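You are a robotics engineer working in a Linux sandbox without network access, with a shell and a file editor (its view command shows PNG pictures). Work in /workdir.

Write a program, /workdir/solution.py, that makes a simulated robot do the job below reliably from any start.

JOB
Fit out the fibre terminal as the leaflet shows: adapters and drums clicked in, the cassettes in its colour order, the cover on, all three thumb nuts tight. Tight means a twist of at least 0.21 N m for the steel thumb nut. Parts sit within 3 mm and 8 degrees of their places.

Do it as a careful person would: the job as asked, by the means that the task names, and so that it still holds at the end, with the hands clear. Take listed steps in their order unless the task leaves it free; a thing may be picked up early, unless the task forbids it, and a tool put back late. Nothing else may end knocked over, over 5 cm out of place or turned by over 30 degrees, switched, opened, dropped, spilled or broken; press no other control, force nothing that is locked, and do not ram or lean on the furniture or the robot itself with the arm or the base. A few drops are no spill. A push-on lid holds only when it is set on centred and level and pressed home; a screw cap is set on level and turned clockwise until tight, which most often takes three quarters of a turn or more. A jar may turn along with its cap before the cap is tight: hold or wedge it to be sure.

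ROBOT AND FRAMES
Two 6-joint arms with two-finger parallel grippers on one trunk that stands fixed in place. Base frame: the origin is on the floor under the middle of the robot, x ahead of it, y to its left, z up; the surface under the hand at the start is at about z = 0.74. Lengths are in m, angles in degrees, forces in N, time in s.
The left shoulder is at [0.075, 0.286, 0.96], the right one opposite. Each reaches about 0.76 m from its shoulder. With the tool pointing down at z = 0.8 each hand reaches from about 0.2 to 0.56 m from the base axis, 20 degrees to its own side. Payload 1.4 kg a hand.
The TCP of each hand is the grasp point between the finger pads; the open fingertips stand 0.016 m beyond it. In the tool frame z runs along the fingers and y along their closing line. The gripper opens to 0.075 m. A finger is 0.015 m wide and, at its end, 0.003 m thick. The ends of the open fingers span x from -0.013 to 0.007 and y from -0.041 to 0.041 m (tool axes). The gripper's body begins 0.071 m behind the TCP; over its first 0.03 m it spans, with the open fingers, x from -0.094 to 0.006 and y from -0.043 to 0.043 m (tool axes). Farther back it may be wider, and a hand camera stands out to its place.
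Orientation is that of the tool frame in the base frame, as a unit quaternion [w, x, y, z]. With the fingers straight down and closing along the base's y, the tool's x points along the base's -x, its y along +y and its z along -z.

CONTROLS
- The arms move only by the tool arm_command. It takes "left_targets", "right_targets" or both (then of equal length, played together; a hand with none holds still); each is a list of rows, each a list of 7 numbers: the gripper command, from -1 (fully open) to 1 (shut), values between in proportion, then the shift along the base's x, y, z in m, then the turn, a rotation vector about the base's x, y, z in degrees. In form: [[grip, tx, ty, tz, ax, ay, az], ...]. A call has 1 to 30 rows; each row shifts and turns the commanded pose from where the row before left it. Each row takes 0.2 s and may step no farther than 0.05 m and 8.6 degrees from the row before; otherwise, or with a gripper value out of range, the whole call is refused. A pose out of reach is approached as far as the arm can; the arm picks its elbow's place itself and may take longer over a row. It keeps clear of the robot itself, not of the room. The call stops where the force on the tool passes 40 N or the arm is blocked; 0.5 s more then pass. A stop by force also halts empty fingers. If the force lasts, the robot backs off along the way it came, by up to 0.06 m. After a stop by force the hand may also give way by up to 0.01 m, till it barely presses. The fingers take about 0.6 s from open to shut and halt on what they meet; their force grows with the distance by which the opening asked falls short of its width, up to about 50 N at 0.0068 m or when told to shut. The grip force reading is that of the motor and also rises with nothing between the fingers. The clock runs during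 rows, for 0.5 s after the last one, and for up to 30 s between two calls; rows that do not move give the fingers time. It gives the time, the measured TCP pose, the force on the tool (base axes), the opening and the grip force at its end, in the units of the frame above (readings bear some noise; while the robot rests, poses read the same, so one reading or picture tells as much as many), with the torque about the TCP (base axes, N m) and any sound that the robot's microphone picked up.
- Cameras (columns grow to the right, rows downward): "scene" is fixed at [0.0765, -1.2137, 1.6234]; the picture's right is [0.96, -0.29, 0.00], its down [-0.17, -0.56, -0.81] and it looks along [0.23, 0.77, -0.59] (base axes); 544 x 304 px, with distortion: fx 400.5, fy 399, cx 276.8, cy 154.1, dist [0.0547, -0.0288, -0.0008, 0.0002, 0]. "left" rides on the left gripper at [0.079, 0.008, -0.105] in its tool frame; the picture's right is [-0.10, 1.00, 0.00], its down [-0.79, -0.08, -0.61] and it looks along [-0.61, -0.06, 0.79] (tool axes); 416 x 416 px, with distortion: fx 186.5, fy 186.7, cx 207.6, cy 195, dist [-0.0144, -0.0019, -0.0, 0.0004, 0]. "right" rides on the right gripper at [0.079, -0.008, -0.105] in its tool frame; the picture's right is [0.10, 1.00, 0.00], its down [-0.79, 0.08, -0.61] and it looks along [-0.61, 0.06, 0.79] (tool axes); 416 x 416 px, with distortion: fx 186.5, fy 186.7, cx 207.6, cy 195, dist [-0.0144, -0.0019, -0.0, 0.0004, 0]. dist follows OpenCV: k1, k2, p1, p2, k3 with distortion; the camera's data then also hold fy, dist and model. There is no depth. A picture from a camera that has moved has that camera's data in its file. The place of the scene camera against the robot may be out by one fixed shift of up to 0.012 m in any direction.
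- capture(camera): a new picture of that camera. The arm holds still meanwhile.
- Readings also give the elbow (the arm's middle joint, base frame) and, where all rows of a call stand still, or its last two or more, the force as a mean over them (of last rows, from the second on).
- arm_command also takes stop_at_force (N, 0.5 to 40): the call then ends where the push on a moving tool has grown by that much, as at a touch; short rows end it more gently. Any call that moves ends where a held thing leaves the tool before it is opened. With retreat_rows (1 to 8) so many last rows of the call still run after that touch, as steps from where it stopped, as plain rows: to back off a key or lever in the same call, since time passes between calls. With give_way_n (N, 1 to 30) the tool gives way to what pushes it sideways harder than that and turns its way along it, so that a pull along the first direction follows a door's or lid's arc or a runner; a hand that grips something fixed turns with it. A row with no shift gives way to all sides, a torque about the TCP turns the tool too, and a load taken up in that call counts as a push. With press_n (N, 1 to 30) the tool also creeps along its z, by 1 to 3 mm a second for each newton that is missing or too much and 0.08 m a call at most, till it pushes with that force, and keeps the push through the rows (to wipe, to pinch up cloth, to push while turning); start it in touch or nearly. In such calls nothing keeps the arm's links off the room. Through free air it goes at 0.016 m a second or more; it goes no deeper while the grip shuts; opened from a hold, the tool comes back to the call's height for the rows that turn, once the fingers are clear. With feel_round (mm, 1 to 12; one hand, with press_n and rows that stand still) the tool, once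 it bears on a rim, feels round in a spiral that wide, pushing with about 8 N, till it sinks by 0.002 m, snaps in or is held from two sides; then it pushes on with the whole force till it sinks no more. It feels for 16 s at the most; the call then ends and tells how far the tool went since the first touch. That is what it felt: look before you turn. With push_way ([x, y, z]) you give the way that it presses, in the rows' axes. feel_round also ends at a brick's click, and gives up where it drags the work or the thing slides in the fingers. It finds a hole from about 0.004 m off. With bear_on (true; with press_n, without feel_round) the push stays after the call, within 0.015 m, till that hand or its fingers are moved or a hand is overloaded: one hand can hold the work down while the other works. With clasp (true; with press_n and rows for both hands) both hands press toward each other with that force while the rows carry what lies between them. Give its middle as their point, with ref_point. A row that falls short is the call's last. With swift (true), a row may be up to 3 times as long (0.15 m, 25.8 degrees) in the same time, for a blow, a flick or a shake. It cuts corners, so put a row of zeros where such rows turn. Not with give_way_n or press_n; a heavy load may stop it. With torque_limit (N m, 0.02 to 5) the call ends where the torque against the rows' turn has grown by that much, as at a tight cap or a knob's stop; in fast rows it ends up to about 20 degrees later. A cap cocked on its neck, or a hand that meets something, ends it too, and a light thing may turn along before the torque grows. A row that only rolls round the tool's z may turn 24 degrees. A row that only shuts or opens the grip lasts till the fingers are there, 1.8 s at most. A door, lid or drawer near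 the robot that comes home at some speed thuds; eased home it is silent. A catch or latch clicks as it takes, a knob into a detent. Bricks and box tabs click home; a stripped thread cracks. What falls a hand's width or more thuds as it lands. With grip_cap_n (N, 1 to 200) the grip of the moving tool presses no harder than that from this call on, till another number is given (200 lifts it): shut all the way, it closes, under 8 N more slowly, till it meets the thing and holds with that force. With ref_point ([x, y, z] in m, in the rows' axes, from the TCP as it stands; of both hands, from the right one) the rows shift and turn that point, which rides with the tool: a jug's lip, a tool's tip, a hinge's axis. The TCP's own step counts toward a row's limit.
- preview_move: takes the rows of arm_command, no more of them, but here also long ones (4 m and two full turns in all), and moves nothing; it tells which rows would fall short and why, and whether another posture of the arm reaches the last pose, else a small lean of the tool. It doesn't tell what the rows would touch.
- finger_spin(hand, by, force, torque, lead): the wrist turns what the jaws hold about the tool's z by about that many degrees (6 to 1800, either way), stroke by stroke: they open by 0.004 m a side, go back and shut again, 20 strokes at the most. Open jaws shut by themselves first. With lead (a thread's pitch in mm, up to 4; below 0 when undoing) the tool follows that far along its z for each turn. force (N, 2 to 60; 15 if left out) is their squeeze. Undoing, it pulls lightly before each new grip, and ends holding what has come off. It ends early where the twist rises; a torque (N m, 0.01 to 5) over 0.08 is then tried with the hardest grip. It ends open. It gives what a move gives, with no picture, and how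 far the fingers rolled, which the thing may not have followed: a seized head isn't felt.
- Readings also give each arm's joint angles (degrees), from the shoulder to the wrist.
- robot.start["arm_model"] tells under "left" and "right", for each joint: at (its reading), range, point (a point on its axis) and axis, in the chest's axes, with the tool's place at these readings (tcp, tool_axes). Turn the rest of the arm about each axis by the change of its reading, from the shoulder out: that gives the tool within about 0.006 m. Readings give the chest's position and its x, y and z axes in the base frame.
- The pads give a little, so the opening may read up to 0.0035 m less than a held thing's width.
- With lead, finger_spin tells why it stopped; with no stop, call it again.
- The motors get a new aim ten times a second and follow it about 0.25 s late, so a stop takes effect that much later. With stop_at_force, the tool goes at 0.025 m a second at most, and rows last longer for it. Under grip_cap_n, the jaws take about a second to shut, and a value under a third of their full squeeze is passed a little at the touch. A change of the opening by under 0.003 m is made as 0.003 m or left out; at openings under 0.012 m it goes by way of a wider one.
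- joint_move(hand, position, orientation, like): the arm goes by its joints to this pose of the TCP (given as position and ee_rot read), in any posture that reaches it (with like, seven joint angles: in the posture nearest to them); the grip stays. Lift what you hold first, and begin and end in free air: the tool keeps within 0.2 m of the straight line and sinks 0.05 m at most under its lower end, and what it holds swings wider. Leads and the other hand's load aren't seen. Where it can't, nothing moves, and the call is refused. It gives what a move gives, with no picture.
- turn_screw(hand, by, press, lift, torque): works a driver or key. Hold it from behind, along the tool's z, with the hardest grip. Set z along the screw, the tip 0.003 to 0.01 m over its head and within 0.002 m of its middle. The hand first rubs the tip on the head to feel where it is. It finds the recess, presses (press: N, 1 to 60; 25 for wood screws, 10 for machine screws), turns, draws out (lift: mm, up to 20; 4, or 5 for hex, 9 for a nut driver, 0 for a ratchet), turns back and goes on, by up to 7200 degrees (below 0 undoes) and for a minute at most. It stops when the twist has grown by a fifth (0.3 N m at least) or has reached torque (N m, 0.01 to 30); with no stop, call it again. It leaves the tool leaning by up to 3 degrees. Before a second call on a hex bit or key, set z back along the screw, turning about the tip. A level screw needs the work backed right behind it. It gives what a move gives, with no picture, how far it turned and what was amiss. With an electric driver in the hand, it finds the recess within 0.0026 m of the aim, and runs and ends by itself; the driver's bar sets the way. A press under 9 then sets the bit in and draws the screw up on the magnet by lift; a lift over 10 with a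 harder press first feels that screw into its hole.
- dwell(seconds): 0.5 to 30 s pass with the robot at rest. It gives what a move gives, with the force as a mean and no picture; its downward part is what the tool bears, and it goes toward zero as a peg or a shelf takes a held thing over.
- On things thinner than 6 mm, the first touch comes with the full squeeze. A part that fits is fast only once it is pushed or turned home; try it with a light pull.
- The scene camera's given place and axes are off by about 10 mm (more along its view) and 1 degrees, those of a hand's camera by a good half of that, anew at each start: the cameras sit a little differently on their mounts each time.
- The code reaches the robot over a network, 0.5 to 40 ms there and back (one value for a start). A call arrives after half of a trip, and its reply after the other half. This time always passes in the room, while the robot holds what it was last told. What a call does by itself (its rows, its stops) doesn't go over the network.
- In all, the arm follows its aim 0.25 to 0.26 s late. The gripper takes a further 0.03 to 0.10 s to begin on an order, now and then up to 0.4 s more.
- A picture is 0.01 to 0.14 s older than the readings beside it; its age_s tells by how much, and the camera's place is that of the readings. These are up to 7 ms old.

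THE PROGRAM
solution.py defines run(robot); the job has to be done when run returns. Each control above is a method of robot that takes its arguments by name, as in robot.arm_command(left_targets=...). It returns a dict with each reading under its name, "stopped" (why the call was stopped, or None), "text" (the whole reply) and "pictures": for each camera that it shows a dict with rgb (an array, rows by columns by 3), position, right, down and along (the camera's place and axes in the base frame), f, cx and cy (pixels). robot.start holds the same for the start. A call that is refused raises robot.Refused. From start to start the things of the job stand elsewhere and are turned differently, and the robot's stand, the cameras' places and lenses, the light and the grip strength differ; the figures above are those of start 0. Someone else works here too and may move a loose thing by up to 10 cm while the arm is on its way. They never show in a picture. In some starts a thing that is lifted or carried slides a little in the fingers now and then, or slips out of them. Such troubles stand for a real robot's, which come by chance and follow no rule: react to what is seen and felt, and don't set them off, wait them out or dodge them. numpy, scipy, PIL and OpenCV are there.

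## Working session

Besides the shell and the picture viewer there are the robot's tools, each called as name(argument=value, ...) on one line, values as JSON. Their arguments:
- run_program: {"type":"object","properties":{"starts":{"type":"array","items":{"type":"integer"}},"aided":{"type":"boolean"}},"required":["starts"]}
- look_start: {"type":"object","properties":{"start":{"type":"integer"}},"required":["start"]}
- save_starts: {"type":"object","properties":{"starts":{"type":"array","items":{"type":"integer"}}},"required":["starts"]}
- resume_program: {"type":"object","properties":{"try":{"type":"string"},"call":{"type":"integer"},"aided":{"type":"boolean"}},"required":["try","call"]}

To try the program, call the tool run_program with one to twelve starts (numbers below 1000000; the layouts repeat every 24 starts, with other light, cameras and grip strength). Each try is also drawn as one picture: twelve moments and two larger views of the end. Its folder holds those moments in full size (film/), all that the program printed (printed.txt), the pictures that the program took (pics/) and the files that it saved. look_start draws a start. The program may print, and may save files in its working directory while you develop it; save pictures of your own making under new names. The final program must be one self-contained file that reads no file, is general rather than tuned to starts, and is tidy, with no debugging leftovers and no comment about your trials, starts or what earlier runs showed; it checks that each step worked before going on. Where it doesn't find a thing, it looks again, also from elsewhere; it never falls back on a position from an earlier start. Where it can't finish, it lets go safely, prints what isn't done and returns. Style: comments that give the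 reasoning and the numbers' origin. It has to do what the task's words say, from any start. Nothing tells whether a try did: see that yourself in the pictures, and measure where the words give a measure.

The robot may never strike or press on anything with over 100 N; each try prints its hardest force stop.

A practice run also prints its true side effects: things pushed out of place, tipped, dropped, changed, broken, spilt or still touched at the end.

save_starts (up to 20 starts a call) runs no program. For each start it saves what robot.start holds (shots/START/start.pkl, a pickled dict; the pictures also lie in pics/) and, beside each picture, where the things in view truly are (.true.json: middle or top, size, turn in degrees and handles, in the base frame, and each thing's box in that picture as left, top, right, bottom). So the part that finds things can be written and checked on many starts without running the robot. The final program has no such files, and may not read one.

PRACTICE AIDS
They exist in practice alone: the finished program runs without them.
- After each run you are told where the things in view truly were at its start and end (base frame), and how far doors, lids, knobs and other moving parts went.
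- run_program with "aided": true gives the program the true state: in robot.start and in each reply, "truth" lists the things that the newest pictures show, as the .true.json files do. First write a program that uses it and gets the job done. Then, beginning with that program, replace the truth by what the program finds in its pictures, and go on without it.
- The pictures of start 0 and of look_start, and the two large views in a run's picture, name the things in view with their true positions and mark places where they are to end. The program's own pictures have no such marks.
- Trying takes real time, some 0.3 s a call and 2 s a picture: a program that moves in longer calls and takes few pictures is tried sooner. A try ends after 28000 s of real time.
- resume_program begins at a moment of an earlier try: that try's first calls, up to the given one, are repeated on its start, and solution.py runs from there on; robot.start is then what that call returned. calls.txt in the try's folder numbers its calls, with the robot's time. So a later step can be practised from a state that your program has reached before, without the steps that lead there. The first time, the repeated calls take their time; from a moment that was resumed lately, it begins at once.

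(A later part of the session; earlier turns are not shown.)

```bash
cd /workdir; cat src/e_arm.py
```

```text
# -------------------------------------------------------------------- arms

STIFFNESS = np.array([80, 80, 80, 10, 10, 10]) * 1e3  # N mm a radian, from pressing on the table
LEAST_BEND = 22 * DEG  # with a straighter elbow the arm follows its rows late and badly
MOST_BEND = 143 * DEG  # beyond it the wrist meets the arm's own base
WIDEST = 75.0
SHUT = 0.0
# The robot stops short of its own beam, a box with this far corner. Spheres (x, y, z in
# tool axes, radius) give the poses that preview_move refuses for that, to within 10 mm.
BEAM = np.array([145, 412, 103])
SPHERES = np.array([(91, 0, -121, 33), (-45, 0, -150, 68), (-11, 25, -31, 57), (-11, -25, -31, 57),
                    (-79, 50, -53, 34), (-79, -50, -53, 34)])


class Arm:
    """One arm. Its true joint angles are the readings plus offsets that calibration finds."""

    def __init__(self, robot, name):
        self.robot, self.name, self.shoulder = robot, name, SHOULDERS[name]
        self.side = np.sign(self.shoulder[1])
        self.offsets = np.zeros(6)
        self.read(robot.start)
        picture = robot.start["pictures"][name]
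        axes = Rotation.from_matrix(np.transpose([picture[k] for k in ("right", "down", "along")]))
        self.lean = np.zeros(3)
        self.bracket = inverse(self.tool) @ frame(np.multiply(picture["position"], 1e3) - TABLE, axes.as_matrix())
        self.eye = self.bracket[:3, 3]  # where the robot takes the camera to be
        self.aim, self.goal, self.asked = self.q, self.tool, WIDEST
        self.trim = np.zeros(3)  # shift of the aim that makes up for friction and sag
        self.weight = 0.0  # of what is held, in N
        self.thing = self.hold = self.grip = None  # what is held, how, and its pose in the tool's axes
        self.seen = None  # that pose as pictures show it, with their errors
        self.heard = ""
        self.balance = np.ones(3)  # gains of the camera's colours
        self.table_colour = np.log(TABLE_COLOUR)  # as this camera last saw it
        self.in_step = True  # whether the robot's commanded pose is known to be self.aim

    def read(self, reply):
        """Take in the readings. The position has the finest steps, so it is trusted most."""
        w, x, y, z = reply[self.name + "_ee_rot"]
        angles = np.delete(reply[self.name + "_joint angles"], 2) - [0, 0, 0, 0, 90, 0]
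        angles = angles * DEG * [-self.side, 1, 1, 1, -self.side, -self.side]
        position = np.multiply(reply[self.name + "_position"], 1e3) - TABLE
        pose, J = forward(self.shoulder, angles)
        turn = rot_vector(Rotation.from_quat([x, y, z, w]).as_matrix() @ pose[:3, :3].T)
        scale = np.r_[[1 / 0.1] * 3, [1 / 0.0006] * 3]  # rounding of the readings: mm, radians
        A, b = J * scale[:, None], np.r_[position - pose[:3, 3], turn] * scale
        self.q = angles + np.linalg.solve(A.T @ A + np.eye(6) / 0.0006 ** 2, A.T @ b)
        self.opening = reply[self.name + "_grip_width"] * 1e3
        self.force = np.array(reply[self.name + "_contact_force"], float)
        self.moment = np.array(reply[self.name + "_moment"], float)  #dbg

    def true_pose(self, q):
        return forward(self.shoulder, q + self.offsets)[0]

    @property
    def mount(self):
        """The camera's pose in the tool's axes; a lean about the fingertips keeps them where they are seen."""
        return nudged(TIP, np.r_[0, 0, 0, self.lean]) @ inverse(TIP) @ self.bracket

    @property
    def tool(self):
        return self.true_pose(self.q)

    @property
    def load(self):
        """The pose of what is held."""
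        return self.tool @ self.grip

    @property
    def wrench(self):
        """Force (N) and torque (N mm) of the tool, from how far the joints trail their aim."""
        J = forward(self.shoulder, self.q + self.offsets)[1]
        return np.linalg.solve(J.T, STIFFNESS * (self.aim - self.q))

    def leeway(self, poses):
        """How far (mm) these poses lie inside the arm's working range.

        The range ends where the elbow is nearly straight or sharply bent, at the beam, in
        front of the other arm, and 3 degrees before each stop; there a degree counts as 3 mm.
        """
        q, short = backward(self.shoulder, poses)
        read = q - self.offsets
        stops = np.minimum(read - RANGES[:, 0], RANGES[:, 1] - read).min(-1) - 3 * DEG
        stops = np.minimum(stops, MOST_BEND - read[..., 2])
        slack = (UPPER_ARM + FOREARM) * (1 - np.cos((LEAST_BEND + self.offsets[2]) / 2))
        centres = apply(poses, SPHERES[:, :3])
        centres[..., 1] = abs(centres[..., 1])
        beam = (np.linalg.norm(np.maximum(centres - BEAM, 0), axis=-1) - SPHERES[:, 3]).min(-1) - 10
        return np.min([3 * stops / DEG, -short - slack, beam, poses[..., 1, 3] * self.side + 240], 0)

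    def aim_for(self, pose, push=(0, 0, 0), twist=0.0):
        """The reading to ask for so that the tool comes to the pose and pushes with
        that force and that twist (N mm) about the vertical."""
        q = backward(self.shoulder, moved(pose, self.trim), LEAST_BEND + self.offsets[2] - 3 * DEG)[0]
        wrench = np.r_[np.add(push, self.weight * UP), 0, 0, twist]
        aim = q - self.offsets + forward(self.shoulder, q)[1].T @ wrench / STIFFNESS
        return np.clip(aim, RANGES[:, 0] + DEG, RANGES[:, 1] - DEG)

    def take_in(self, reply):
        self.read(reply)
        self.heard += " ".join(line for line in reply["text"].splitlines() if line.startswith("heard"))
        if reply["stopped"]:
            self.fall_out(reply["stopped"])

    def fall_out(self, why):
        self.aim, self.goal, self.trim, self.in_step = self.q, self.tool, np.zeros(3), False
        raise Stopped(f"the {self.name} arm: {why}")

    def check_arrival(self, within):
        """Rows that the robot cuts short are not reported, so the pose is checked."""
        if np.linalg.norm((self.goal - self.tool)[:3, 3]) > within:
            self.fall_out("it did not get to its place")

    def play(self, aims, opening=None, stride=45, **options):
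        """Go through the aims by the joints, in rows of at most stride mm, 8 degrees, and 11 at a joint."""
        self.asked = self.asked if opening is None else min(opening, WIDEST)
        rows, last = [], forward(self.shoulder, self.aim)[0]
        for aim in aims:
            for count in itertools.count(int(abs(aim - self.aim).max() / (11 * DEG)) + 1):
                poses = [last] + [forward(self.shoulder, q)[0] for q in np.linspace(self.aim, aim, count + 1)[1:]]
                steps = np.array([np.r_[b[:3, 3] - a[:3, 3], rot_vector(b[:3, :3] @ a[:3, :3].T) / DEG]
                                  for a, b in zip(poses, poses[1:])])
                if (np.linalg.norm(steps.reshape(-1, 2, 3), axis=2) <= [stride, 8.2]).all():
                    break
            rows += [[1 - 2 * self.asked / WIDEST, *(s[:3] / 1e3), *s[3:]] for s in steps]
            self.aim, last = aim, poses[-1]
        for i in range(0, len(rows), 30):
            targets = {self.name + "_targets": np.array(rows[i:i + 30]).tolist()}
            self.take_in(self.robot.arm_command(**targets, **options))

    def line(self, goal, down=0.0, **options):
        """Move in a straight line, ending with a downward push of so many N."""
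        step = step_to(self.goal, goal)
        count = int(max(np.linalg.norm(step[:3]) / 25, np.linalg.norm(step[3:]) / (7 * DEG))) + 1
        shares = np.arange(1, count + 1) / count
        aims = [self.aim_for(between(self.goal, goal, s), -down * UP * (s == 1)) for s in shares]
        self.goal = goal
        self.play(aims, **options)

    def touch(self, goal, down=3.0):
        """Come down onto something at 25 mm a second; four times that may strike with 40 N.

        The push is added only then, as in free air it would bend the wrist aside.
        """
        self.line(goal, stride=5)
        if down:
            self.line(goal, down, stride=5)

    def cross(self, goal, height, fence, opening=None):
        """Go straight up, across by the joints, and straight down to the goal. On the way
        across, the hand and its load stay above the height and short of x = fence."""
        bulk = hand_points(WIDEST, self.mount)
        if self.thing:
            bulk = np.vstack([bulk, apply(self.grip, self.thing.kind.corners)])

        def column(pose):
            rise = max(height - apply(pose, bulk)[:, 2].min(), 0)
            return [raised(pose, z) for z in np.linspace(0, rise, int(np.ceil(rise / 35)) + 1)]

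        up, down = column(self.goal), column(goal)[::-1]
        if not self.in_step:
            self.play([self.aim_for(pose) for pose in up])
            self.fall_in()
            up = up[-1:]
        a, b = (backward(self.shoulder, pose, LEAST_BEND)[0] for pose in (up[-1], down[0]))
        count = int(max(apart(up[-1], down[0]) / 80, abs(b - a).max() / (25 * DEG))) + 1
        across = [column(forward(self.shoulder, q)[0])[-1] for q in np.linspace(a, b, count + 1)[1:-1]]
        across = [moved(pose, [min(fence - apply(pose, bulk)[:, 0].max(), 0), 0, 0]) for pose in across]
        self.goal, self.trim = goal, np.zeros(3)
        self.play([self.aim_for(pose) for pose in up[1:] + across + down + [goal]], opening)
        self.check_arrival(30)

    def fall_in(self):
        """A stop leaves the commanded pose unknown; a joint move to the present aim sets it anew."""
        pose = forward(self.shoulder, self.aim)[0]
        x, y, z, w = Rotation.from_matrix(pose[:3, :3]).as_quat()
        position = ((pose[:3, 3] + TABLE) / 1e3).tolist()
        with contextlib.suppress(self.robot.Refused):  # then it is tried again on the next way
            self.take_in(self.robot.joint_move(hand=self.name, position=position, orientation=[w, x, y, z]))
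            self.in_step = True

    def settle(self, goal, within=(1.0, 1.0, 2.0), tries=4, **options):
        """Move to a pose in free air and correct the aim till the readings agree with it."""
        for _ in range(tries):
            self.line(goal, **options)
            miss = goal[:3, 3] - self.tool[:3, 3]
            if (abs(miss) < within).all():
                break
            self.trim = self.trim + 0.7 * np.clip(miss, -8, 8)
        self.check_arrival(14)

    def jaws(self, opening, **options):
        self.play([self.aim], opening, **options)

    def look(self, clutter):
        """A picture may be 0.14 s older than the readings, so it is only taken with the arm at rest."""
        for _ in range(6):
            before = self.tool
            self.read(self.robot.dwell(seconds=0.5))
            if np.linalg.norm((self.tool - before)[:3, 3]) < 1:
                break
            DEV('still moving', (self.tool - before)[:3, 3])  #dbg
        shot = Shot(self.robot.capture(camera=self.name)["pictures"][self.name], self, clutter)
        DEV.shot(shot)  #dbg
        return shot

    def find_fingers(self, shots):
        """Set the camera's place on its mount by the outlines of the open fingers.

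        It may be 20 mm off, mostly along the view. The fingers are darker than
        nearly anything behind them, so only clear edges count.
        """
        def outline(opening):
            corners = [(FINGER_OUTLINE + [0, opening / 2, 0]) * [1, side, 1] for side in (-1, 1)]
            return Shape(lines=[pair for c in corners for pair in zip(c, c[1:])], spacing=1)

        views = [(shot, outline(shot.opening)) for shot in shots]
        shifts = np.transpose(mesh(span(9, 1), span(9, 1), span(22, 2))) @ self.mount[:3, :3].T
        scores = 0
        for shot, shape in views[:4]:
            shot.refresh()
            shot.fingers[:] = False
            scores = scores + shot.scan(shape, shot.tool @ frame(shifts), most=60)
        shift = shifts[scores.argmax()]
        for radius in (3, 2, 1.5, 1.5):
            found = []
            for shot, shape in views:
                off, weight, J = shot.measure(shot.tool @ frame(shift), *shape.edges(self.mount[:3, 3]), radius)
                found.append(np.c_[J[:, :3], off, weight ** 2 / (1 + (off / (0.3 * radius)) ** 2)])
            J, off, weight = np.split(np.vstack(found), [3, 4], axis=1)
            shift = shift + np.linalg.solve(J.T @ (J * weight) + 0.01 * np.eye(3), J.T @ (weight * off)).ravel()
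        self.bracket = moved(self.bracket, -shift)
        for shot in shots:
            shot.refresh()
```

```bash
cd /workdir; cat src/f_bench.py
```

```text
# --------------------------------------------------------------- the bench

CROSSING = 112  # least height of a hand between places: the handle of the fitted cover is 90 high
SURE = 0.57  # true sightings of a part from close by score over 0.6, chance fits under 0.55


def misplaced(A, B):
    """How far the housing's corners lie apart at two poses, or at one and each of many."""
    return np.linalg.norm(apply(A, HOUSING.corners) - apply(B, HOUSING.corners), axis=-1).max(-1)


class Thing:
    """A part, at a pose on the bench or on its seat in the housing, or a fixture."""

    def __init__(self, kind, pose):
        self.kind, self.pose, self.seat = kind, pose, None
        self.held = False
        self.former = []  # poses that it was moved away from

    @property
    def upright(self):
        return self.pose[2, 2] > np.cos(8 * DEG)

    def gap(self, kind, poses):
        """Room in plan view between this thing and one of that kind at each pose, up to 80 mm."""
        room = np.minimum(self.kind.beyond(self.pose, poses[:, :3, 3]) - kind.radius, 80)
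        near = room < 80
        inside = room[near] + kind.radius - kind.half.min()
        room[near] = np.minimum(kind.beyond(poses[near], apply(self.pose, self.kind.outline)).min(-1), inside)
        return np.minimum(room, 80)


class Bench:
    """What is known of the work place, and how the cameras find it out."""

    def __init__(self, robot):
        self.arms = [Arm(robot, name) for name in SHOULDERS]
        self.housing = Thing(HOUSING, flat(540, 0))  # only where to look first
        self.things = []
        self.mirages = []  # things that a closer look did not find
        self.fixtures = [Thing(TRUNK, np.eye(4))]
        self.strip = self.leaflet = self.table = None
        self.parked = set()
        self.surveys = 0

    @property
    def loose(self):
        return [thing for thing in self.things if not thing.seat and not thing.held]

    @property
    def missing(self):
        return [kind for kind in KINDS if sum(thing.kind is kind for thing in self.things) < kind.count]

    def set_housing(self, pose):
        self.housing.pose = pose
        for thing in self.things:
            if thing.seat:
                thing.pose = pose @ thing.seat.pose

    def assign(self, seat, thing):
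        seat.thing, seat.fast, seat.tries = thing, False, 0
        thing.seat, thing.pose = seat, self.housing.pose @ seat.pose

    def forget(self, thing):
        self.things.remove(thing)
        if thing.seat:
            thing.seat.thing, thing.seat.fast = None, False

    def obstacles(self, *but):
        return [t for t in [self.housing] + self.things + self.fixtures if t not in but and not t.held]

    def screens(self, *but):
        """Things that may hide others from a camera."""
        return [(t.kind.shape, t.pose) for t in self.things if t not in but and not t.held and t.kind is not COVER]

    def on_table(self, kind, poses):
        """How far the footprint lies inside the table's edges at each pose."""
        corners = apply(poses, kind.outline if kind.round else kind.corners)[..., :2]
        return np.minimum(corners - self.table[0], self.table[1] - corners).min((-1, -2))

    def clearance(self, arm, poses, opening, obstacles, own=None):
        """The least room round the hand at each pose, beyond a margin, up to 8 mm.

        The margin is 1.5 mm at the fingertips and grows by 0.04 of the distance
        from them, for a tool that leans two degrees more than it should. If the hand comes
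        for a part of its own, nothing else may be between the jaws or hide it from the camera.
        """
        points = hand_points(opening, arm.mount)
        solid = len(points)
        if own:
            jaws = np.transpose(mesh((-5, 5), span(opening / 2, 4), [10]))
            points = np.vstack([points, jaws, np.linspace((0, 0, -8), arm.mount[:3, 3], 16)])
        margin = 1.5 + 0.04 * np.linalg.norm(points - TIP[:3, 3], axis=1)
        world = apply(poses, points)
        room = np.where(points[:, 2] < 0, world[..., 2], np.inf)
        for thing in obstacles:
            hull = thing.kind.hull
            if len(poses) and apart(poses, thing.pose).min() < hull.radius + 200:
                local = apply(inverse(thing.pose), world)
                near = ((local > hull.low - 15) & (local < hull.high + 15)).all(-1)
                near[:, solid:] &= thing is not own
                room[near] = np.minimum(room[near], hull.distance(local[near]))
        return np.minimum((room - margin).min(1), 8)

    # ---- moving a camera about

    def look(self, arm):
        return arm.look([(t.kind.hull if t.kind is COVER else t.kind.shape, t.pose) for t in self.obstacles()])

    def travel(self, arm, goal, opening=None):
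        """Take one hand to a pose, with the other out of its way."""
        for other in self.arms:
            if other is not arm:
                self.park(other)
        self.parked.discard(arm)
        # At the crossing height the leaflet has leant 40 mm back from its foot.
        fence = apply(self.leaflet.pose, LEAFLET.outline)[:, 0].min() + 20 if self.leaflet else np.inf
        arm.cross(goal, CROSSING, fence, opening)

    def park(self, arm):
        if arm not in self.parked:
            arm.cross(frame([270, 420 * arm.side, 230], pointing(25 * DEG * arm.side, 0)), CROSSING, np.inf)
            self.parked.add(arm)

    def vantages(self, arm, target, distances):
        """Poses that show the target from these distances, 16 degrees from the tool's z,
        in the half of the picture that the fingers leave free; also their tilts and rolls."""
        heading = np.arctan2(*(target - arm.shoulder)[1::-1])
        yaw, tilt, roll, distance = mesh(heading + span(30, 30) * DEG, np.arange(0, 41, 8) * DEG,
                                         span(90, 30) * DEG, distances)
        R = pointing(yaw, tilt, roll)
        sight = arm.mount[:3, 3] + np.outer(distance, [-np.sin(16 * DEG), 0, np.cos(16 * DEG)])
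        poses = frame(target - np.einsum("nij,nj->ni", R, sight), R)
        good = (arm.leeway(poses) > 5) & (poses[:, 2, 3] > CROSSING) & (poses[:, 1, 3] * arm.side > -170)
        good[good] = self.clearance(arm, raised(poses[good], -25), WIDEST, self.obstacles()) > 5
        return poses[good], tilt[good], roll[good]

    def look_at(self, arm, target, distance, turn=0.0):
        """A picture of the target from as steeply above as may be, with a roll near turn (degrees)."""
        poses, tilt, roll = self.vantages(arm, np.asarray(target, float), np.multiply(distance, [1, 1.2, 1.5, 1.9]))
        if not len(poses):
            raise Trouble(f"the {arm.name} camera cannot get a view")
        far = np.linalg.norm(poses[:, :3, 3] - target, axis=1)
        best = poses[np.argmin(tilt / DEG + 0.25 * abs(roll / DEG - turn) + 0.15 * far)]
        self.travel(arm, best, None if arm.thing else WIDEST)
        return self.look(arm)

    def nearest_arm(self, point):
        return min(self.arms, key=lambda arm: abs(arm.shoulder[1] - point[1]) + 80 * (arm in self.parked))

    # ---- the housing, and the arms' errors

    @property
    def covered(self):
        return any(thing.seat and thing.kind is COVER for thing in self.things)

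    def sight_housing(self, shot, reach, others=()):
        """The housing as this picture shows it near where it is expected, or None."""
        # The cover dims the housing's own edges, so under it the coloured parts are fitted too.
        inside = [thing for thing in self.things if self.covered and thing.seat and thing.seat.fast]
        shape = assembly(*(thing.seat for thing in inside))
        others = self.screens(*inside) + list(others)
        dimmed = 0.08 * (self.covered or any(arm.thing and arm.thing.kind is COVER for arm in self.arms))
        best = (None, 0)
        for reach in sorted({reach, 25}):
            pose, share = refind_housing(shot, self.housing.pose, reach, others, shape=shape)
            DEV.fit(shot, 'closed' if self.covered else 'housing', pose, share)  #dbg
            DEV('housing', DEV.six(step_to(self.housing.pose, pose)), share)  #dbg
            # A fit that barely moves the housing needs less evidence than one that does.
            moved_by = misplaced(pose, self.housing.pose)
            level = not self.table or (abs(pose[2, 3]) < 12 and pose[2, 2] > np.cos(3 * DEG))
            merit = level * (share + dimmed - (0.54 if moved_by < 7 else 0.63))
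            best = max(best, (pose, merit), key=lambda result: result[1])
            if merit > 0.14:
                break
        return best[0]

    def seek_housing(self, arm):
        """Look for the housing from one place after another; the picture and its pose in it."""
        for dx, dy, turn in ((0, 0, 0), (0, 0, -60), (-70, 50, 30), (70, -50, -30), (-70, -70, 0), (70, 70, 60)):
            shot = self.look_at(arm, self.housing.pose[:3, 3] + [dx, dy, 0], 360, turn * arm.side)
            pose = self.sight_housing(shot, 25)
            pose = find_housing(shot) if pose is None else pose
            if pose is not None:
                self.set_housing(levelled(pose))
                return shot, pose
        raise Trouble("the housing is not to be seen")

    def calibrate(self):
        """Find each arm's joint offsets from views of the housing in very different postures."""
        sightings = []
        for arm in self.arms:
            shot = Shot(arm.robot.start["pictures"][arm.name], arm)
            arm.balance = arm.balance * shot.white_balance()
            arm.find_fingers([shot])
        for arm in self.arms:
            shot, pose = self.seek_housing(arm)
            own = [(shot, inverse(shot.pose) @ pose)]
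            poses = self.vantages(arm, self.housing.pose[:3, 3], (270, 350))[0]
            angles = backward(arm.shoulder, poses)[0] * [3, 2, 2, 1.5, 1.5, 0.5]  # by their usual ranges
            chosen = [np.linalg.norm(angles - angles.mean(0), axis=1).argmax()]
            while len(chosen) < 7:
                chosen.append(np.linalg.norm(angles[:, None] - angles[chosen], axis=2).min(1).argmax())
            for i in sorted(chosen, key=lambda i: angles[i, 5] * arm.side):
                self.fit_arms(sightings + own)
                self.travel(arm, poses[i])
                shot = self.look(arm)
                pose = self.sight_housing(shot, 25)
                pose = find_housing(shot) if pose is None else pose
                if pose is not None:
                    own.append((shot, inverse(shot.pose) @ pose))
            arm.find_fingers([shot for shot, _ in own])
            sightings += own
        self.fit_arms(sightings)

    def fit_arms(self, sightings):
        """Joint offsets, camera leans and the housing's place that best explain the sightings.

        A sighting is good to about 1 mm and 0.25 degrees, and one far off counts for little.
        Offsets are expected within 3 degrees, a camera's lean about the fingertips within 0.4.
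        """
        def unpack(x):
            for arm, part in zip(self.arms, x[3:].reshape(2, 9)):
                arm.offsets, arm.lean = part[:6], part[6:]
            return flat(*x[:3])

        def misses(x):
            housing = unpack(x)
            steps = [step_to(housing, shot.arm.true_pose(shot.q) @ shot.arm.mount @ seen) for shot, seen in sightings]
            steps = np.array(steps) / np.repeat([1, 0.25 * DEG], 3)
            size = (steps ** 2).mean(1, keepdims=True) / 6 + 1e-9
            steps *= np.sqrt(np.log1p(size) / size)
            return np.r_[steps.ravel(), x[3:] / np.tile(np.repeat([3, 0.4], [6, 3]) * DEG, 2)]

        x = np.concatenate([self.housing.pose[:2, 3], [yaw_of(self.housing.pose)]]
                           + [np.r_[arm.offsets, arm.lean] for arm in self.arms])
        result = least_squares(misses, x, x_scale=np.r_[100, 100, np.ones(19)], method="lm", xtol=1e-4, ftol=1e-4)
        self.set_housing(unpack(result.x))
        DEV('fit_arms', len(sightings), result.x[:2], result.x[2:] / DEG, 'rms', np.sqrt((result.fun[:-18].reshape(-1, 6) ** 2).mean(1)))  #dbg

    # ---- the table and the loose parts

    def survey(self):
        """Pictures of the whole table. Each further survey takes them from other places."""
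        x, y, turn = ((0, 0, 0), (-50, 70, 60), (50, -60, -60), (0, 110, -30))[self.surveys % 4]
        self.surveys += 1
        places = ((500, 130), (340, 130), (340, 400), (500, 400), (660, 400), (660, 130))
        return [self.look_at(arm, [a + x, (b + y) * arm.side, 0], 330, turn)
                for arm in sorted(self.arms, key=lambda arm: arm in self.parked) for a, b in places]

    def map_table(self, shots):
        """Find the table's edges, the dark strip and the leaflet, steep views counting most."""
        xs, ys = np.arange(150, 1000, 3), np.arange(-800, 800, 3)

        def level(z):
            return np.stack(np.broadcast_arrays(xs[:, None], ys, z), -1)

        def share(colour, z):
            grid, votes, weights = level(z), 0, 1e-4
            for shot in shots:
                way = shot.pose[:3, 3] - grid
                weight = shot.shows(grid) * (way[..., 2] / np.linalg.norm(way, axis=-1)) ** 8
                votes = votes + weight * shot.sample(shot.pixels(grid), shot.colours[colour].astype(np.float32))
                weights = weights + weight
            return votes / weights

        bare = share("table", 0)
        front = xs[np.argmax(bare[:, abs(ys) < 450].mean(1) > 0.5)]
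        sides = ys[bare[(xs > front) & (xs < front + 450)].mean(0) > 0.5]
        self.table = [[front, sides.min()], [front + 640, sides.max()]]
        # The strip lies along the front edge, and the leaflet stands at the back. Unlike
        # the black parts, the strip is narrow; and nowhere along it does the table show.
        depth = (xs[:, None] - front) * (ys > sides.min() + 20) * (ys < sides.max() - 20)
        depth = depth * (HOUSING.beyond(self.housing.pose, level(0)) > 15)
        flanks = np.roll(bare, 6, 0) * np.roll(bare, -6, 0)
        narrow = share("black", STRIP.height) * (0.3 + flanks) + 0.5 * share("green", 17) - 1.5 * bare
        narrow = np.where((depth > 30) & (depth < 130), narrow, -1)
        self.strip = Thing(STRIP, best_oblong(narrow, xs, ys, STRIP.half - [0, 2], (6, 12), 90 + span(4, 1)))
        taken = (1 - 2 * bare) * (depth > 390) * (depth < 640)
        self.leaflet = Thing(LEAFLET, best_oblong(taken, xs, ys, LEAFLET.half - [5, 0], (0, 20), -90 + span(12, 1.5)))
        self.fixtures[1:] = [self.strip, self.leaflet]
        DEV('table', np.ravel(self.table), 'strip', DEV.xyw(self.strip.pose), 'leaflet', DEV.xyw(self.leaflet.pose))  #dbg

    def rests(self, kind, pose):
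        """How a part at about this pose may be lying: as it is or, if it is an adapter,
        flat on the table, flat across the strip, or leaning on the strip's end."""
        along, across, _ = (inverse(self.strip.pose) @ pose)[:3, 3]
        past_end = abs(along) - STRIP.half[0]
        if kind not in (SINGLE, TWIN) or abs(across) > 20 or past_end > 25:
            return [pose]
        square = yaw_of(pose) + wrapped(yaw_of(self.strip.pose) - yaw_of(pose), np.pi)
        rests = [flat(*pose[:2, 3], yaw, STRIP.height) for yaw in (yaw_of(pose), square) if past_end < 10]
        if past_end > -15:
            outward = np.sign(along * np.cos(square - yaw_of(self.strip.pose)))
            rests += [flat(*pose[:2, 3], square, 6) @ frame(R=rot(1, outward * tilt * DEG)) for tilt in (16, 25)]
        return rests + [levelled(pose)] * bool(past_end > 0)

    def sight(self, shot, kind, pose, reach, others, akin=True):
        """A loose part's pose in a picture, within reach of a guess, and how sure that is (up to 1).

        It is sought by its colours and, as glare may bleach them, then by its edges.
        """
        poses = around(pose, span(reach, max(2, reach / 10)), [0] if kind.round else span(reach / 2, 3))
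        found = self.sight_at(shot, kind, best_painted(shot, kind, poses, others, akin)[0], others, akin)
        if found[1] < SURE and reach > 5:
            pose = poses[shot.scan(kind.shape, poses, others).argmax()]
            found = max(found, self.sight_at(shot, kind, pose, others, akin), key=lambda result: result[1])
        return found

    def sight_at(self, shot, kind, pose, others, akin):
        results = []
        for rest in self.rests(kind, pose):
            level = rest[2, 2] > np.cos(8 * DEG)
            rest = slid_along_view(shot, pose, step_to(pose, rest))
            poses = around(rest, span(4, max(1, kind.radius / 80)), [0] if kind.round else span(min(8, 400 / kind.radius), 1.5))
            found, share = shot.search(kind.shape, poses, STANDING if level else LEANING, others)
            match = paint_match(shot, kind, found[None], others, akin)[0][0]
            DEV.fit(shot, kind.name, found, share, f'm{match:.2f}')  #dbg
            # The fit may have drifted along the view, and a round part's turn means nothing.
            found = slid_along_view(shot, found, np.r_[found[:3, :3].T @ UP * (rest - found)[2, 3], 0, 0, 0])
            found = frame(found[:3, 3], rest[:3, :3]) if kind.round else levelled(found, rest[2, 3]) if level else found
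            # Edges and colours should agree, but very good edges will do alone. The cover's are faint.
            share += 0.15 * (kind is COVER)
            results.append((found, np.clip(match + 0.1, share - 0.3, share) + 0.05 * level))
        return max(results, key=lambda result: result[1])

    def take_stock(self, shots):
        """Add the parts that these pictures show and that are not yet known.

        A true part shows in most of the pictures that have its place in view, though up to
        30 mm elsewhere; steep views count most.
        """
        def weight(shot, pose):
            return (1 + (apart(shot.pose, pose) / shot.pose[2, 3]) ** 2) ** -2

        def namesakes(pose):
            near = [min(spots[shot], key=lambda s: apart(s[1], pose), default=None) for shot in shots]
            return [(shot, s) for shot, s in zip(shots, near) if s and apart(s[1], pose) < 30]

        def support(pose):
            votes = {shot: match for shot, (match, _) in namesakes(pose)}
            views = [shot for shot in shots if shot in votes or paint_match(shot, kind, pose[None], screens)[1][0]]
            return np.average([votes.get(shot, 0) for shot in views] + [0], weights=[weight(s, pose) for s in views] + [0.1])

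        def claim(pose):
            for shot, taken in namesakes(pose):
                spots[shot] = [s for s in spots[shot] if s is not taken]

        def trust(pose):
            return 0.6 ** sum(t.kind is kind and apart(t.pose, pose) < 20 for t in self.mirages)

        for kind in self.missing:
            known = [thing for thing in self.things if thing.kind is kind]
            screens = self.screens(*known) + [(HOUSING.shape, self.housing.pose)]
            spots = {shot: spot(shot, kind, 0, screens) for shot in shots}
            for thing in known:
                claim(thing.pose)
            found = []
            while len(found) < kind.count - len(known) + 2:
                rated = [(support(pose) * match ** 0.5 * trust(pose), weight(shot, pose), shot, pose)
                         for shot in shots for match, pose in spots[shot] if self.is_vacant(kind, pose)]
                score, _, shot, pose = max(rated, key=lambda r: r[0] * r[1] ** 0.3, default=(0, 0, 0, 0))
                if score < 0.25:
                    break
                claim(pose)
                pose, sureness = self.sight(shot, kind, pose, 4, screens, akin=False)
                DEV.stock(kind, score, pose, sureness)  #dbg
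                found += [(score * sureness, pose)] if sureness > 0.42 else []
            for _, pose in sorted(found, key=lambda f: -f[0]):
                if kind in self.missing and self.is_vacant(kind, pose):
                    self.things.append(Thing(kind, pose))

    def is_vacant(self, kind, pose):
        """Whether a part could lie here: on the table, and not in something else."""
        others = [t for t in self.obstacles() if t is not self.strip or kind not in (SINGLE, TWIN)]
        return self.on_table(kind, pose) > -15 and all(
            t.gap(kind, pose[None])[0] > -7 - kind.radius / 8 and t.kind.beyond(t.pose, pose[:3, 3]) > 6 for t in others)
```

```bash
cd /workdir; sed -n 1,280p src/g_hands.py
```

```text
# ---------------------------------------------------------------- handling

Grip = namedtuple("Grip", "cost arm hold heading blockers")
GAPE, RELEASE = 14, 9  # how much wider than a part the jaws open to take it, and to leave it
# The jaws fix a part but for a slide between the pads and a pitch about their closing line.
# Spreads in level axes at the pads: for fitting a picture, and of what is likely to be the case.
BETWEEN_PADS = np.array([8, 0.4, 8, 0.5 * DEG, 15 * DEG, 1 * DEG])
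AS_TAKEN = np.array([2, 0.5, 1, 0.3 * DEG, 1.2 * DEG, 0.5 * DEG])
AS_BEFORE = np.array([0.3, 0.2, 0.5, 0.2 * DEG, 1 * DEG, 0.2 * DEG])
SLID = np.array([2, 0.5, 6, 0.3 * DEG, 12 * DEG, 0.5 * DEG])
SEATED = np.array([0.4, 0.4, 5, 2 * DEG, 2 * DEG, 1 * DEG])
TIGHT = 0.38  # N m: the 0.21 asked for, and a margin for the joints' friction
ASIDES = (0, 0, 1.5, -1.5, 3, -3)  # of one landing after another
OVER_POSTS = 86  # a part's underside at this height clears all of the open housing


def tool_for(grip, pose):
    return pose @ flat(0, 0, grip.heading) @ grip.hold.pose


def tip_height(tool):
    return apply(tool, FINGERTIPS)[..., 2].min(-1)


class Handling(Bench):
    """The motions: take, put down, fit, press, screw, rake and slide."""

    def __init__(self, robot):
        super().__init__(robot)
        self.lost_at = None  # where a part that is missing was last
        self.housing_in_doubt = False
        self.taken_from = None  # where the part in hand lay
        self.engaged = None  # the seat that it has touched

    # ---- seeing what is at hand

    def refind(self, shot, thing, reach):
        """Take a loose part's pose from this picture. One that is not there is forgotten."""
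        pose, sureness = self.sight(shot, thing.kind, thing.pose, reach, self.screens(thing))
        DEV('refind', thing.kind.name, DEV.six(step_to(thing.pose, pose)), sureness)  #dbg
        if sureness < SURE:
            self.mirages.append(thing)
            self.lose(thing, "is not where it was")
        thing.pose = pose

    def lose(self, thing, why):
        self.forget(thing)
        self.lost_at = thing.pose[:3, 3] * [1, 1, 0]
        raise Trouble(f"the {thing.kind.name} {why}")

    def refind_neighbours(self, shot, thing):
        """Places from different pictures disagree by up to 15 mm, too much for the fingers' room."""
        for other in self.loose + [self.strip]:
            if other is not thing and other.gap(thing.kind, thing.pose[None])[0] < 45:
                pose, sureness = self.sight(shot, other.kind, other.pose, 14, self.screens(other))
                if sureness > SURE and apart(pose, thing.pose) > 15:
                    other.pose = pose
        if self.housing.gap(thing.kind, thing.pose[None])[0] < 45:
            pose = self.sight_housing(shot, 15)
            self.set_housing(self.housing.pose if pose is None else levelled(pose))

    def check_grip(self, arm, shot):
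        """Whether a picture shows the held part; it may have slid in the fingers or out of them."""
        if arm.opening < arm.hold.width - 7:
            self.dropped(arm)
        kind, fresh = arm.thing.kind, arm.seen is None
        in_view = shot.shows(apply(arm.load, kind.corners / 2 + kind.height / 4 * UP), self.screens())
        if not fresh and in_view.sum() < 0.7 * shot.shows(apply(arm.load, kind.corners / 2 + kind.height / 4 * UP)).sum():
            return False
        pads = frame([0, 0, 8], pointing(0, arm.hold.tilt * DEG).T)
        part = inverse(pads) @ (arm.grip if fresh else arm.seen)
        spread = [step_to(part, nudged(np.eye(4), step) @ part) for step in np.diag(BETWEEN_PADS)]

        def search(xs, zs, pitches):
            x, z, pitch = mesh(xs, zs, np.multiply(pitches, DEG))
            poses = shot.tool @ pads @ frame(np.c_[x, 0 * x, z], rot(1, pitch)) @ part
            pose, share = shot.search(kind.shape, poses, spread, tries=2)
            change = step_to(np.eye(4), inverse(shot.tool @ pads) @ pose @ inverse(part))
            return share - 0.006 * np.linalg.norm(change[:3]) - 0.002 * abs(change[4]) / DEG, change, pose

        near = search(span(4, 0.7) if fresh else [0], [0], [0])
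        far = search(span(12, 1), span(10, 2), span(6, 1.5) if kind is COVER else span(24, 4))
        merit, change, pose = far if far[0] > near[0] + 0.05 else near
        DEV.fit(shot, kind.name, pose, merit, 'grip')  #dbg
        if merit > 0.35:
            step = self.believed(change, kind, (inverse(pads) @ arm.mount)[:3, 3], AS_TAKEN if fresh else AS_BEFORE)
            DEV('grip', kind.name, arm.opening, DEV.six(change), near[0], far[0], '=>', DEV.six(step))  #dbg
            move = nudged(pads, step) @ inverse(pads)
            arm.grip, arm.seen = move @ arm.grip, inverse(shot.tool) @ pose if fresh else move @ arm.seen
        else:  #dbg
            DEV('grip unseen', kind.name, arm.opening, near[0], far[0])  #dbg
        arm.thing.pose = arm.load
        return merit > 0.35

    @staticmethod
    def believed(change, kind, sight, usual):
        """The likeliest true step behind one that a picture shows: a usual one or, once in twenty, a slide.

        A picture places a part to 0.5 mm across the line of sight; its distance and tilt
        it judges by the outline, and so the worse the smaller the part is.
        """
        noise = np.diag(np.repeat([0.5, 45 * DEG / kind.radius], 3) ** 2)
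        noise[:3, :3] += np.outer(sight, sight) / (sight @ sight) * (0.5 + 70 / kind.radius) ** 2
        options = []
        for spread, odds in ((usual, 1), (SLID, 0.05)):
            total = noise + np.diag(spread ** 2)
            pull = np.linalg.solve(total, change)
            options.append((change @ pull + np.linalg.slogdet(total)[1] - 2 * np.log(odds), spread ** 2 * pull))
        return min(options, key=lambda option: option[0])[1]

    def dropped(self, arm):
        thing = arm.thing
        thing.pose, arm.thing, arm.weight = arm.load, None, 0.0
        self.lose(thing, "has left the fingers")

    def check_housing(self, shot, reach, others=()):
        """Take the housing's pose as this arm sees it, so that the arm's own errors drop out."""
        pose = self.sight_housing(shot, reach, others)
        if pose is None:
            self.housing_in_doubt = True
            raise Trouble("the housing is not where it was")
        self.set_housing(pose)

    def observe(self, arm, reach):
        """Measure the held part and the housing in one picture."""
        shot = self.look(arm)
        self.check_grip(arm, shot)
        self.check_housing(shot, reach, [(arm.thing.kind.shape, arm.load)])
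        DEV.truly(self, arm)  #dbg
        return shot

    # ---- taking and putting down

    def take(self, thing, grip):
        arm, hold, kind = grip.arm, grip.hold, thing.kind
        opening = min(hold.width + GAPE, WIDEST)
        near = kind.height - hold.tip + 5
        self.travel(arm, raised(tool_for(grip, thing.pose), near + 40), opening)
        for reach in (24, 6):
            shot, before = self.look(arm), thing.pose
            self.refind(shot, thing, reach)
            if reach > 6:
                self.refind_neighbours(shot, thing)
            # A round part, or one turned by half a turn, may come back with another heading.
            grip = grip._replace(heading=grip.heading + self.same_heading(kind, before, thing.pose))
            tool = tool_for(grip, thing.pose)
            if arm.leeway(tool) < -4 or self.clearance(arm, tool[None], opening, self.obstacles(), thing)[0] < -2:
                raise Trouble(f"the {kind.name} cannot be taken as planned")
            arm.settle(raised(tool, near), (1.5, 1.5, 2.5), 3)
        # The fingertips feel for the table, or the cover's top, which pictures place less well.
        ground = thing.pose[2, 3] + LID if kind is COVER else 0
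        sunk, error = raised(tool, ground - tip_height(tool)), 0
        if self.clearance(arm, sunk[None], opening, self.obstacles(thing))[0] > -1:
            arm.touch(raised(sunk, -1))
            error = np.clip(tip_height(arm.tool) - ground + 0.5, -7, 7)
        if tool[2, 3] - sunk[2, 3] > 0.5:
            arm.settle(raised(tool, error), (2, 2, 1), 3)
        part = raised(thing.pose @ flat(0, 0, grip.heading), error)
        self.grasp(arm, thing, hold, part)
        DEV('took', kind.name, 'error', error, arm.opening, DEV.six(step_to(inverse(hold.pose), arm.grip)))  #dbg
        self.lift(arm)
        if not self.check_grip(arm, self.look(arm)):
            raise Trouble(f"the {kind.name} does not sit well in the fingers")

    def lift(self, arm):
        """Raise a part by 35 mm. The soft arm trails by up to 10; with the housing in tow, by 25."""
        start = arm.goal
        with contextlib.suppress(Stopped):
            arm.line(raised(start, 35))
        DEV('lifted', arm.thing.kind.name, arm.tool[2, 3] - start[2, 3])  #dbg
        if arm.tool[2, 3] - start[2, 3] < 17:
            thing, self.housing_in_doubt = arm.thing, True
            arm.touch(start, 0)
            self.let_go(arm)
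            self.mirages.append(thing)
            self.lose(thing, "does not come free")

    @staticmethod
    def same_heading(kind, before, after):
        turn = yaw_of(before) - yaw_of(after)
        return turn if kind.round else np.pi * np.round(turn / np.pi)

    def grasp(self, arm, thing, hold, part):
        """Shut the jaws on a part at this pose. They centre it and turn it square to them."""
        arm.jaws(SHUT, grip_cap_n=200)
        if abs(arm.opening - hold.width + 1) > 5:
            arm.jaws(hold.width + GAPE)
            arm.line(raised(arm.goal, 40))
            self.lose(thing, "was not gripped properly")
        ideal = inverse(hold.pose)
        free = [0, 1, 1, 1, 0, 0] if hold.turn else [1, 0, 1, 0, 1, 0]
        arm.grip = nudged(ideal, step_to(ideal, inverse(arm.tool) @ part) * free)
        arm.thing, arm.hold, arm.seen, thing.held = thing, hold, None, True
        arm.weight = 2.0 * (thing.kind is COVER)
        self.taken_from, self.engaged = levelled(part), None

    def let_go(self, arm, seat=None):
        """Open, on the table or on a seat, and rise clear of the part."""
        thing, arm.weight = arm.thing, 0.0
        thing.pose, thing.held, arm.thing = levelled(arm.load), False, None
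        if seat:
            self.assign(seat, thing)
        arm.jaws(arm.hold.width + (RELEASE if seat else GAPE))
        arm.line(raised(arm.goal, thing.kind.height - arm.hold.tip + 35))

    def put(self, arm, pose):
        """Stand the held part on the table."""
        thing = arm.thing
        self.travel(arm, raised(pose @ inverse(arm.grip), 45))
        self.check_grip(arm, self.look(arm))
        tool = pose @ inverse(arm.grip)
        arm.settle(raised(tool, 12), (3, 3, 3), 2)
        arm.touch(raised(tool, -2), 2)
        self.let_go(arm)
        self.refind(self.look(arm), thing, 12)

    # ---- fitting

    def place_of(self, seat, heading):
        return self.housing.pose @ seat.pose @ flat(0, 0, heading)

    def over(self, seat, grip, height=0.0):
        """The tool pose that has the held part so high over its seat."""
        return raised(self.place_of(seat, grip.heading) @ inverse(grip.arm.grip), height)

    def offset(self, seat, grip):
        return step_to(self.place_of(seat, grip.heading), grip.arm.load)

    def bring(self, seat, grip):
        """Carry the held part to above the housing, and check that it can go down from there."""
        arm, high = grip.arm, max(OVER_POSTS - seat.pose[2, 3], seat.depth + 22)
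        self.travel(arm, self.over(seat, grip, high))
        self.observe(arm, 15)
        tool = self.over(seat, grip)
        room = self.clearance(arm, tool[None], arm.hold.width + RELEASE, self.obstacles())[0]
        if arm.leeway(tool) < 0 or room < -2.5:
            DEV('cannot', arm.leeway(tool), room)  #dbg
            raise Trouble(f"the {seat.name} cannot be fitted as it is held")
        arm.settle(self.over(seat, grip, high - 8), (2, 2, 3), 2)

    def land(self, seat, grip, aside=0.0):
        """Measure again from just above the guides, and set the part on them, so far aside
        along the tool's x, which pictures judge least well."""
        def tool(height):
            return self.over(seat, grip, seat.depth + height) @ frame([aside, 0, 0])

        grip.arm.settle(tool(6), tries=2)
        self.observe(grip.arm, 5)
        grip.arm.settle(tool(5), tries=2)
        self.engaged = seat
        grip.arm.touch(tool(-3), 2 if seat.kind is NUT else 3)
        DEV('landed', DEV.six(self.offset(seat, grip)), 'depth', seat.depth)  #dbg

    def fit(self, seat, grip):
        """Bring the held part to its seat, ease it into the guides, and press it home."""
        arm = grip.arm

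        def height():
            return self.offset(seat, grip)[2]

        self.bring(seat, grip)
        entered = max(seat.depth - 5.5, 2.5)
        for aside in ASIDES:
            self.land(seat, grip, aside)
            for force, sense in ((1.5, 1), (2.2, -1), (2.9, 1)):
                if height() > entered:
                    tool = self.over(seat, grip, min(height(), seat.depth) - 3) @ frame([aside, 0, 0])
                    self.wiggle(arm, tool, force, sense)
                    DEV('wiggled', DEV.six(self.offset(seat, grip)))  #dbg
            if height() <= entered:
                # So far down, a part is either in its guides or 9 mm or more beside them.
                self.observe(arm, 2.5)
                DEV('inside', DEV.six(self.offset(seat, grip)))  #dbg
                if height() <= entered + 1.5 and np.hypot(*self.offset(seat, grip)[:2]) < 6.5:
                    break
        else:
            raise Trouble(f"the {seat.name} does not enter its guides")
        # The guides now tell the part's place better than any picture.
```

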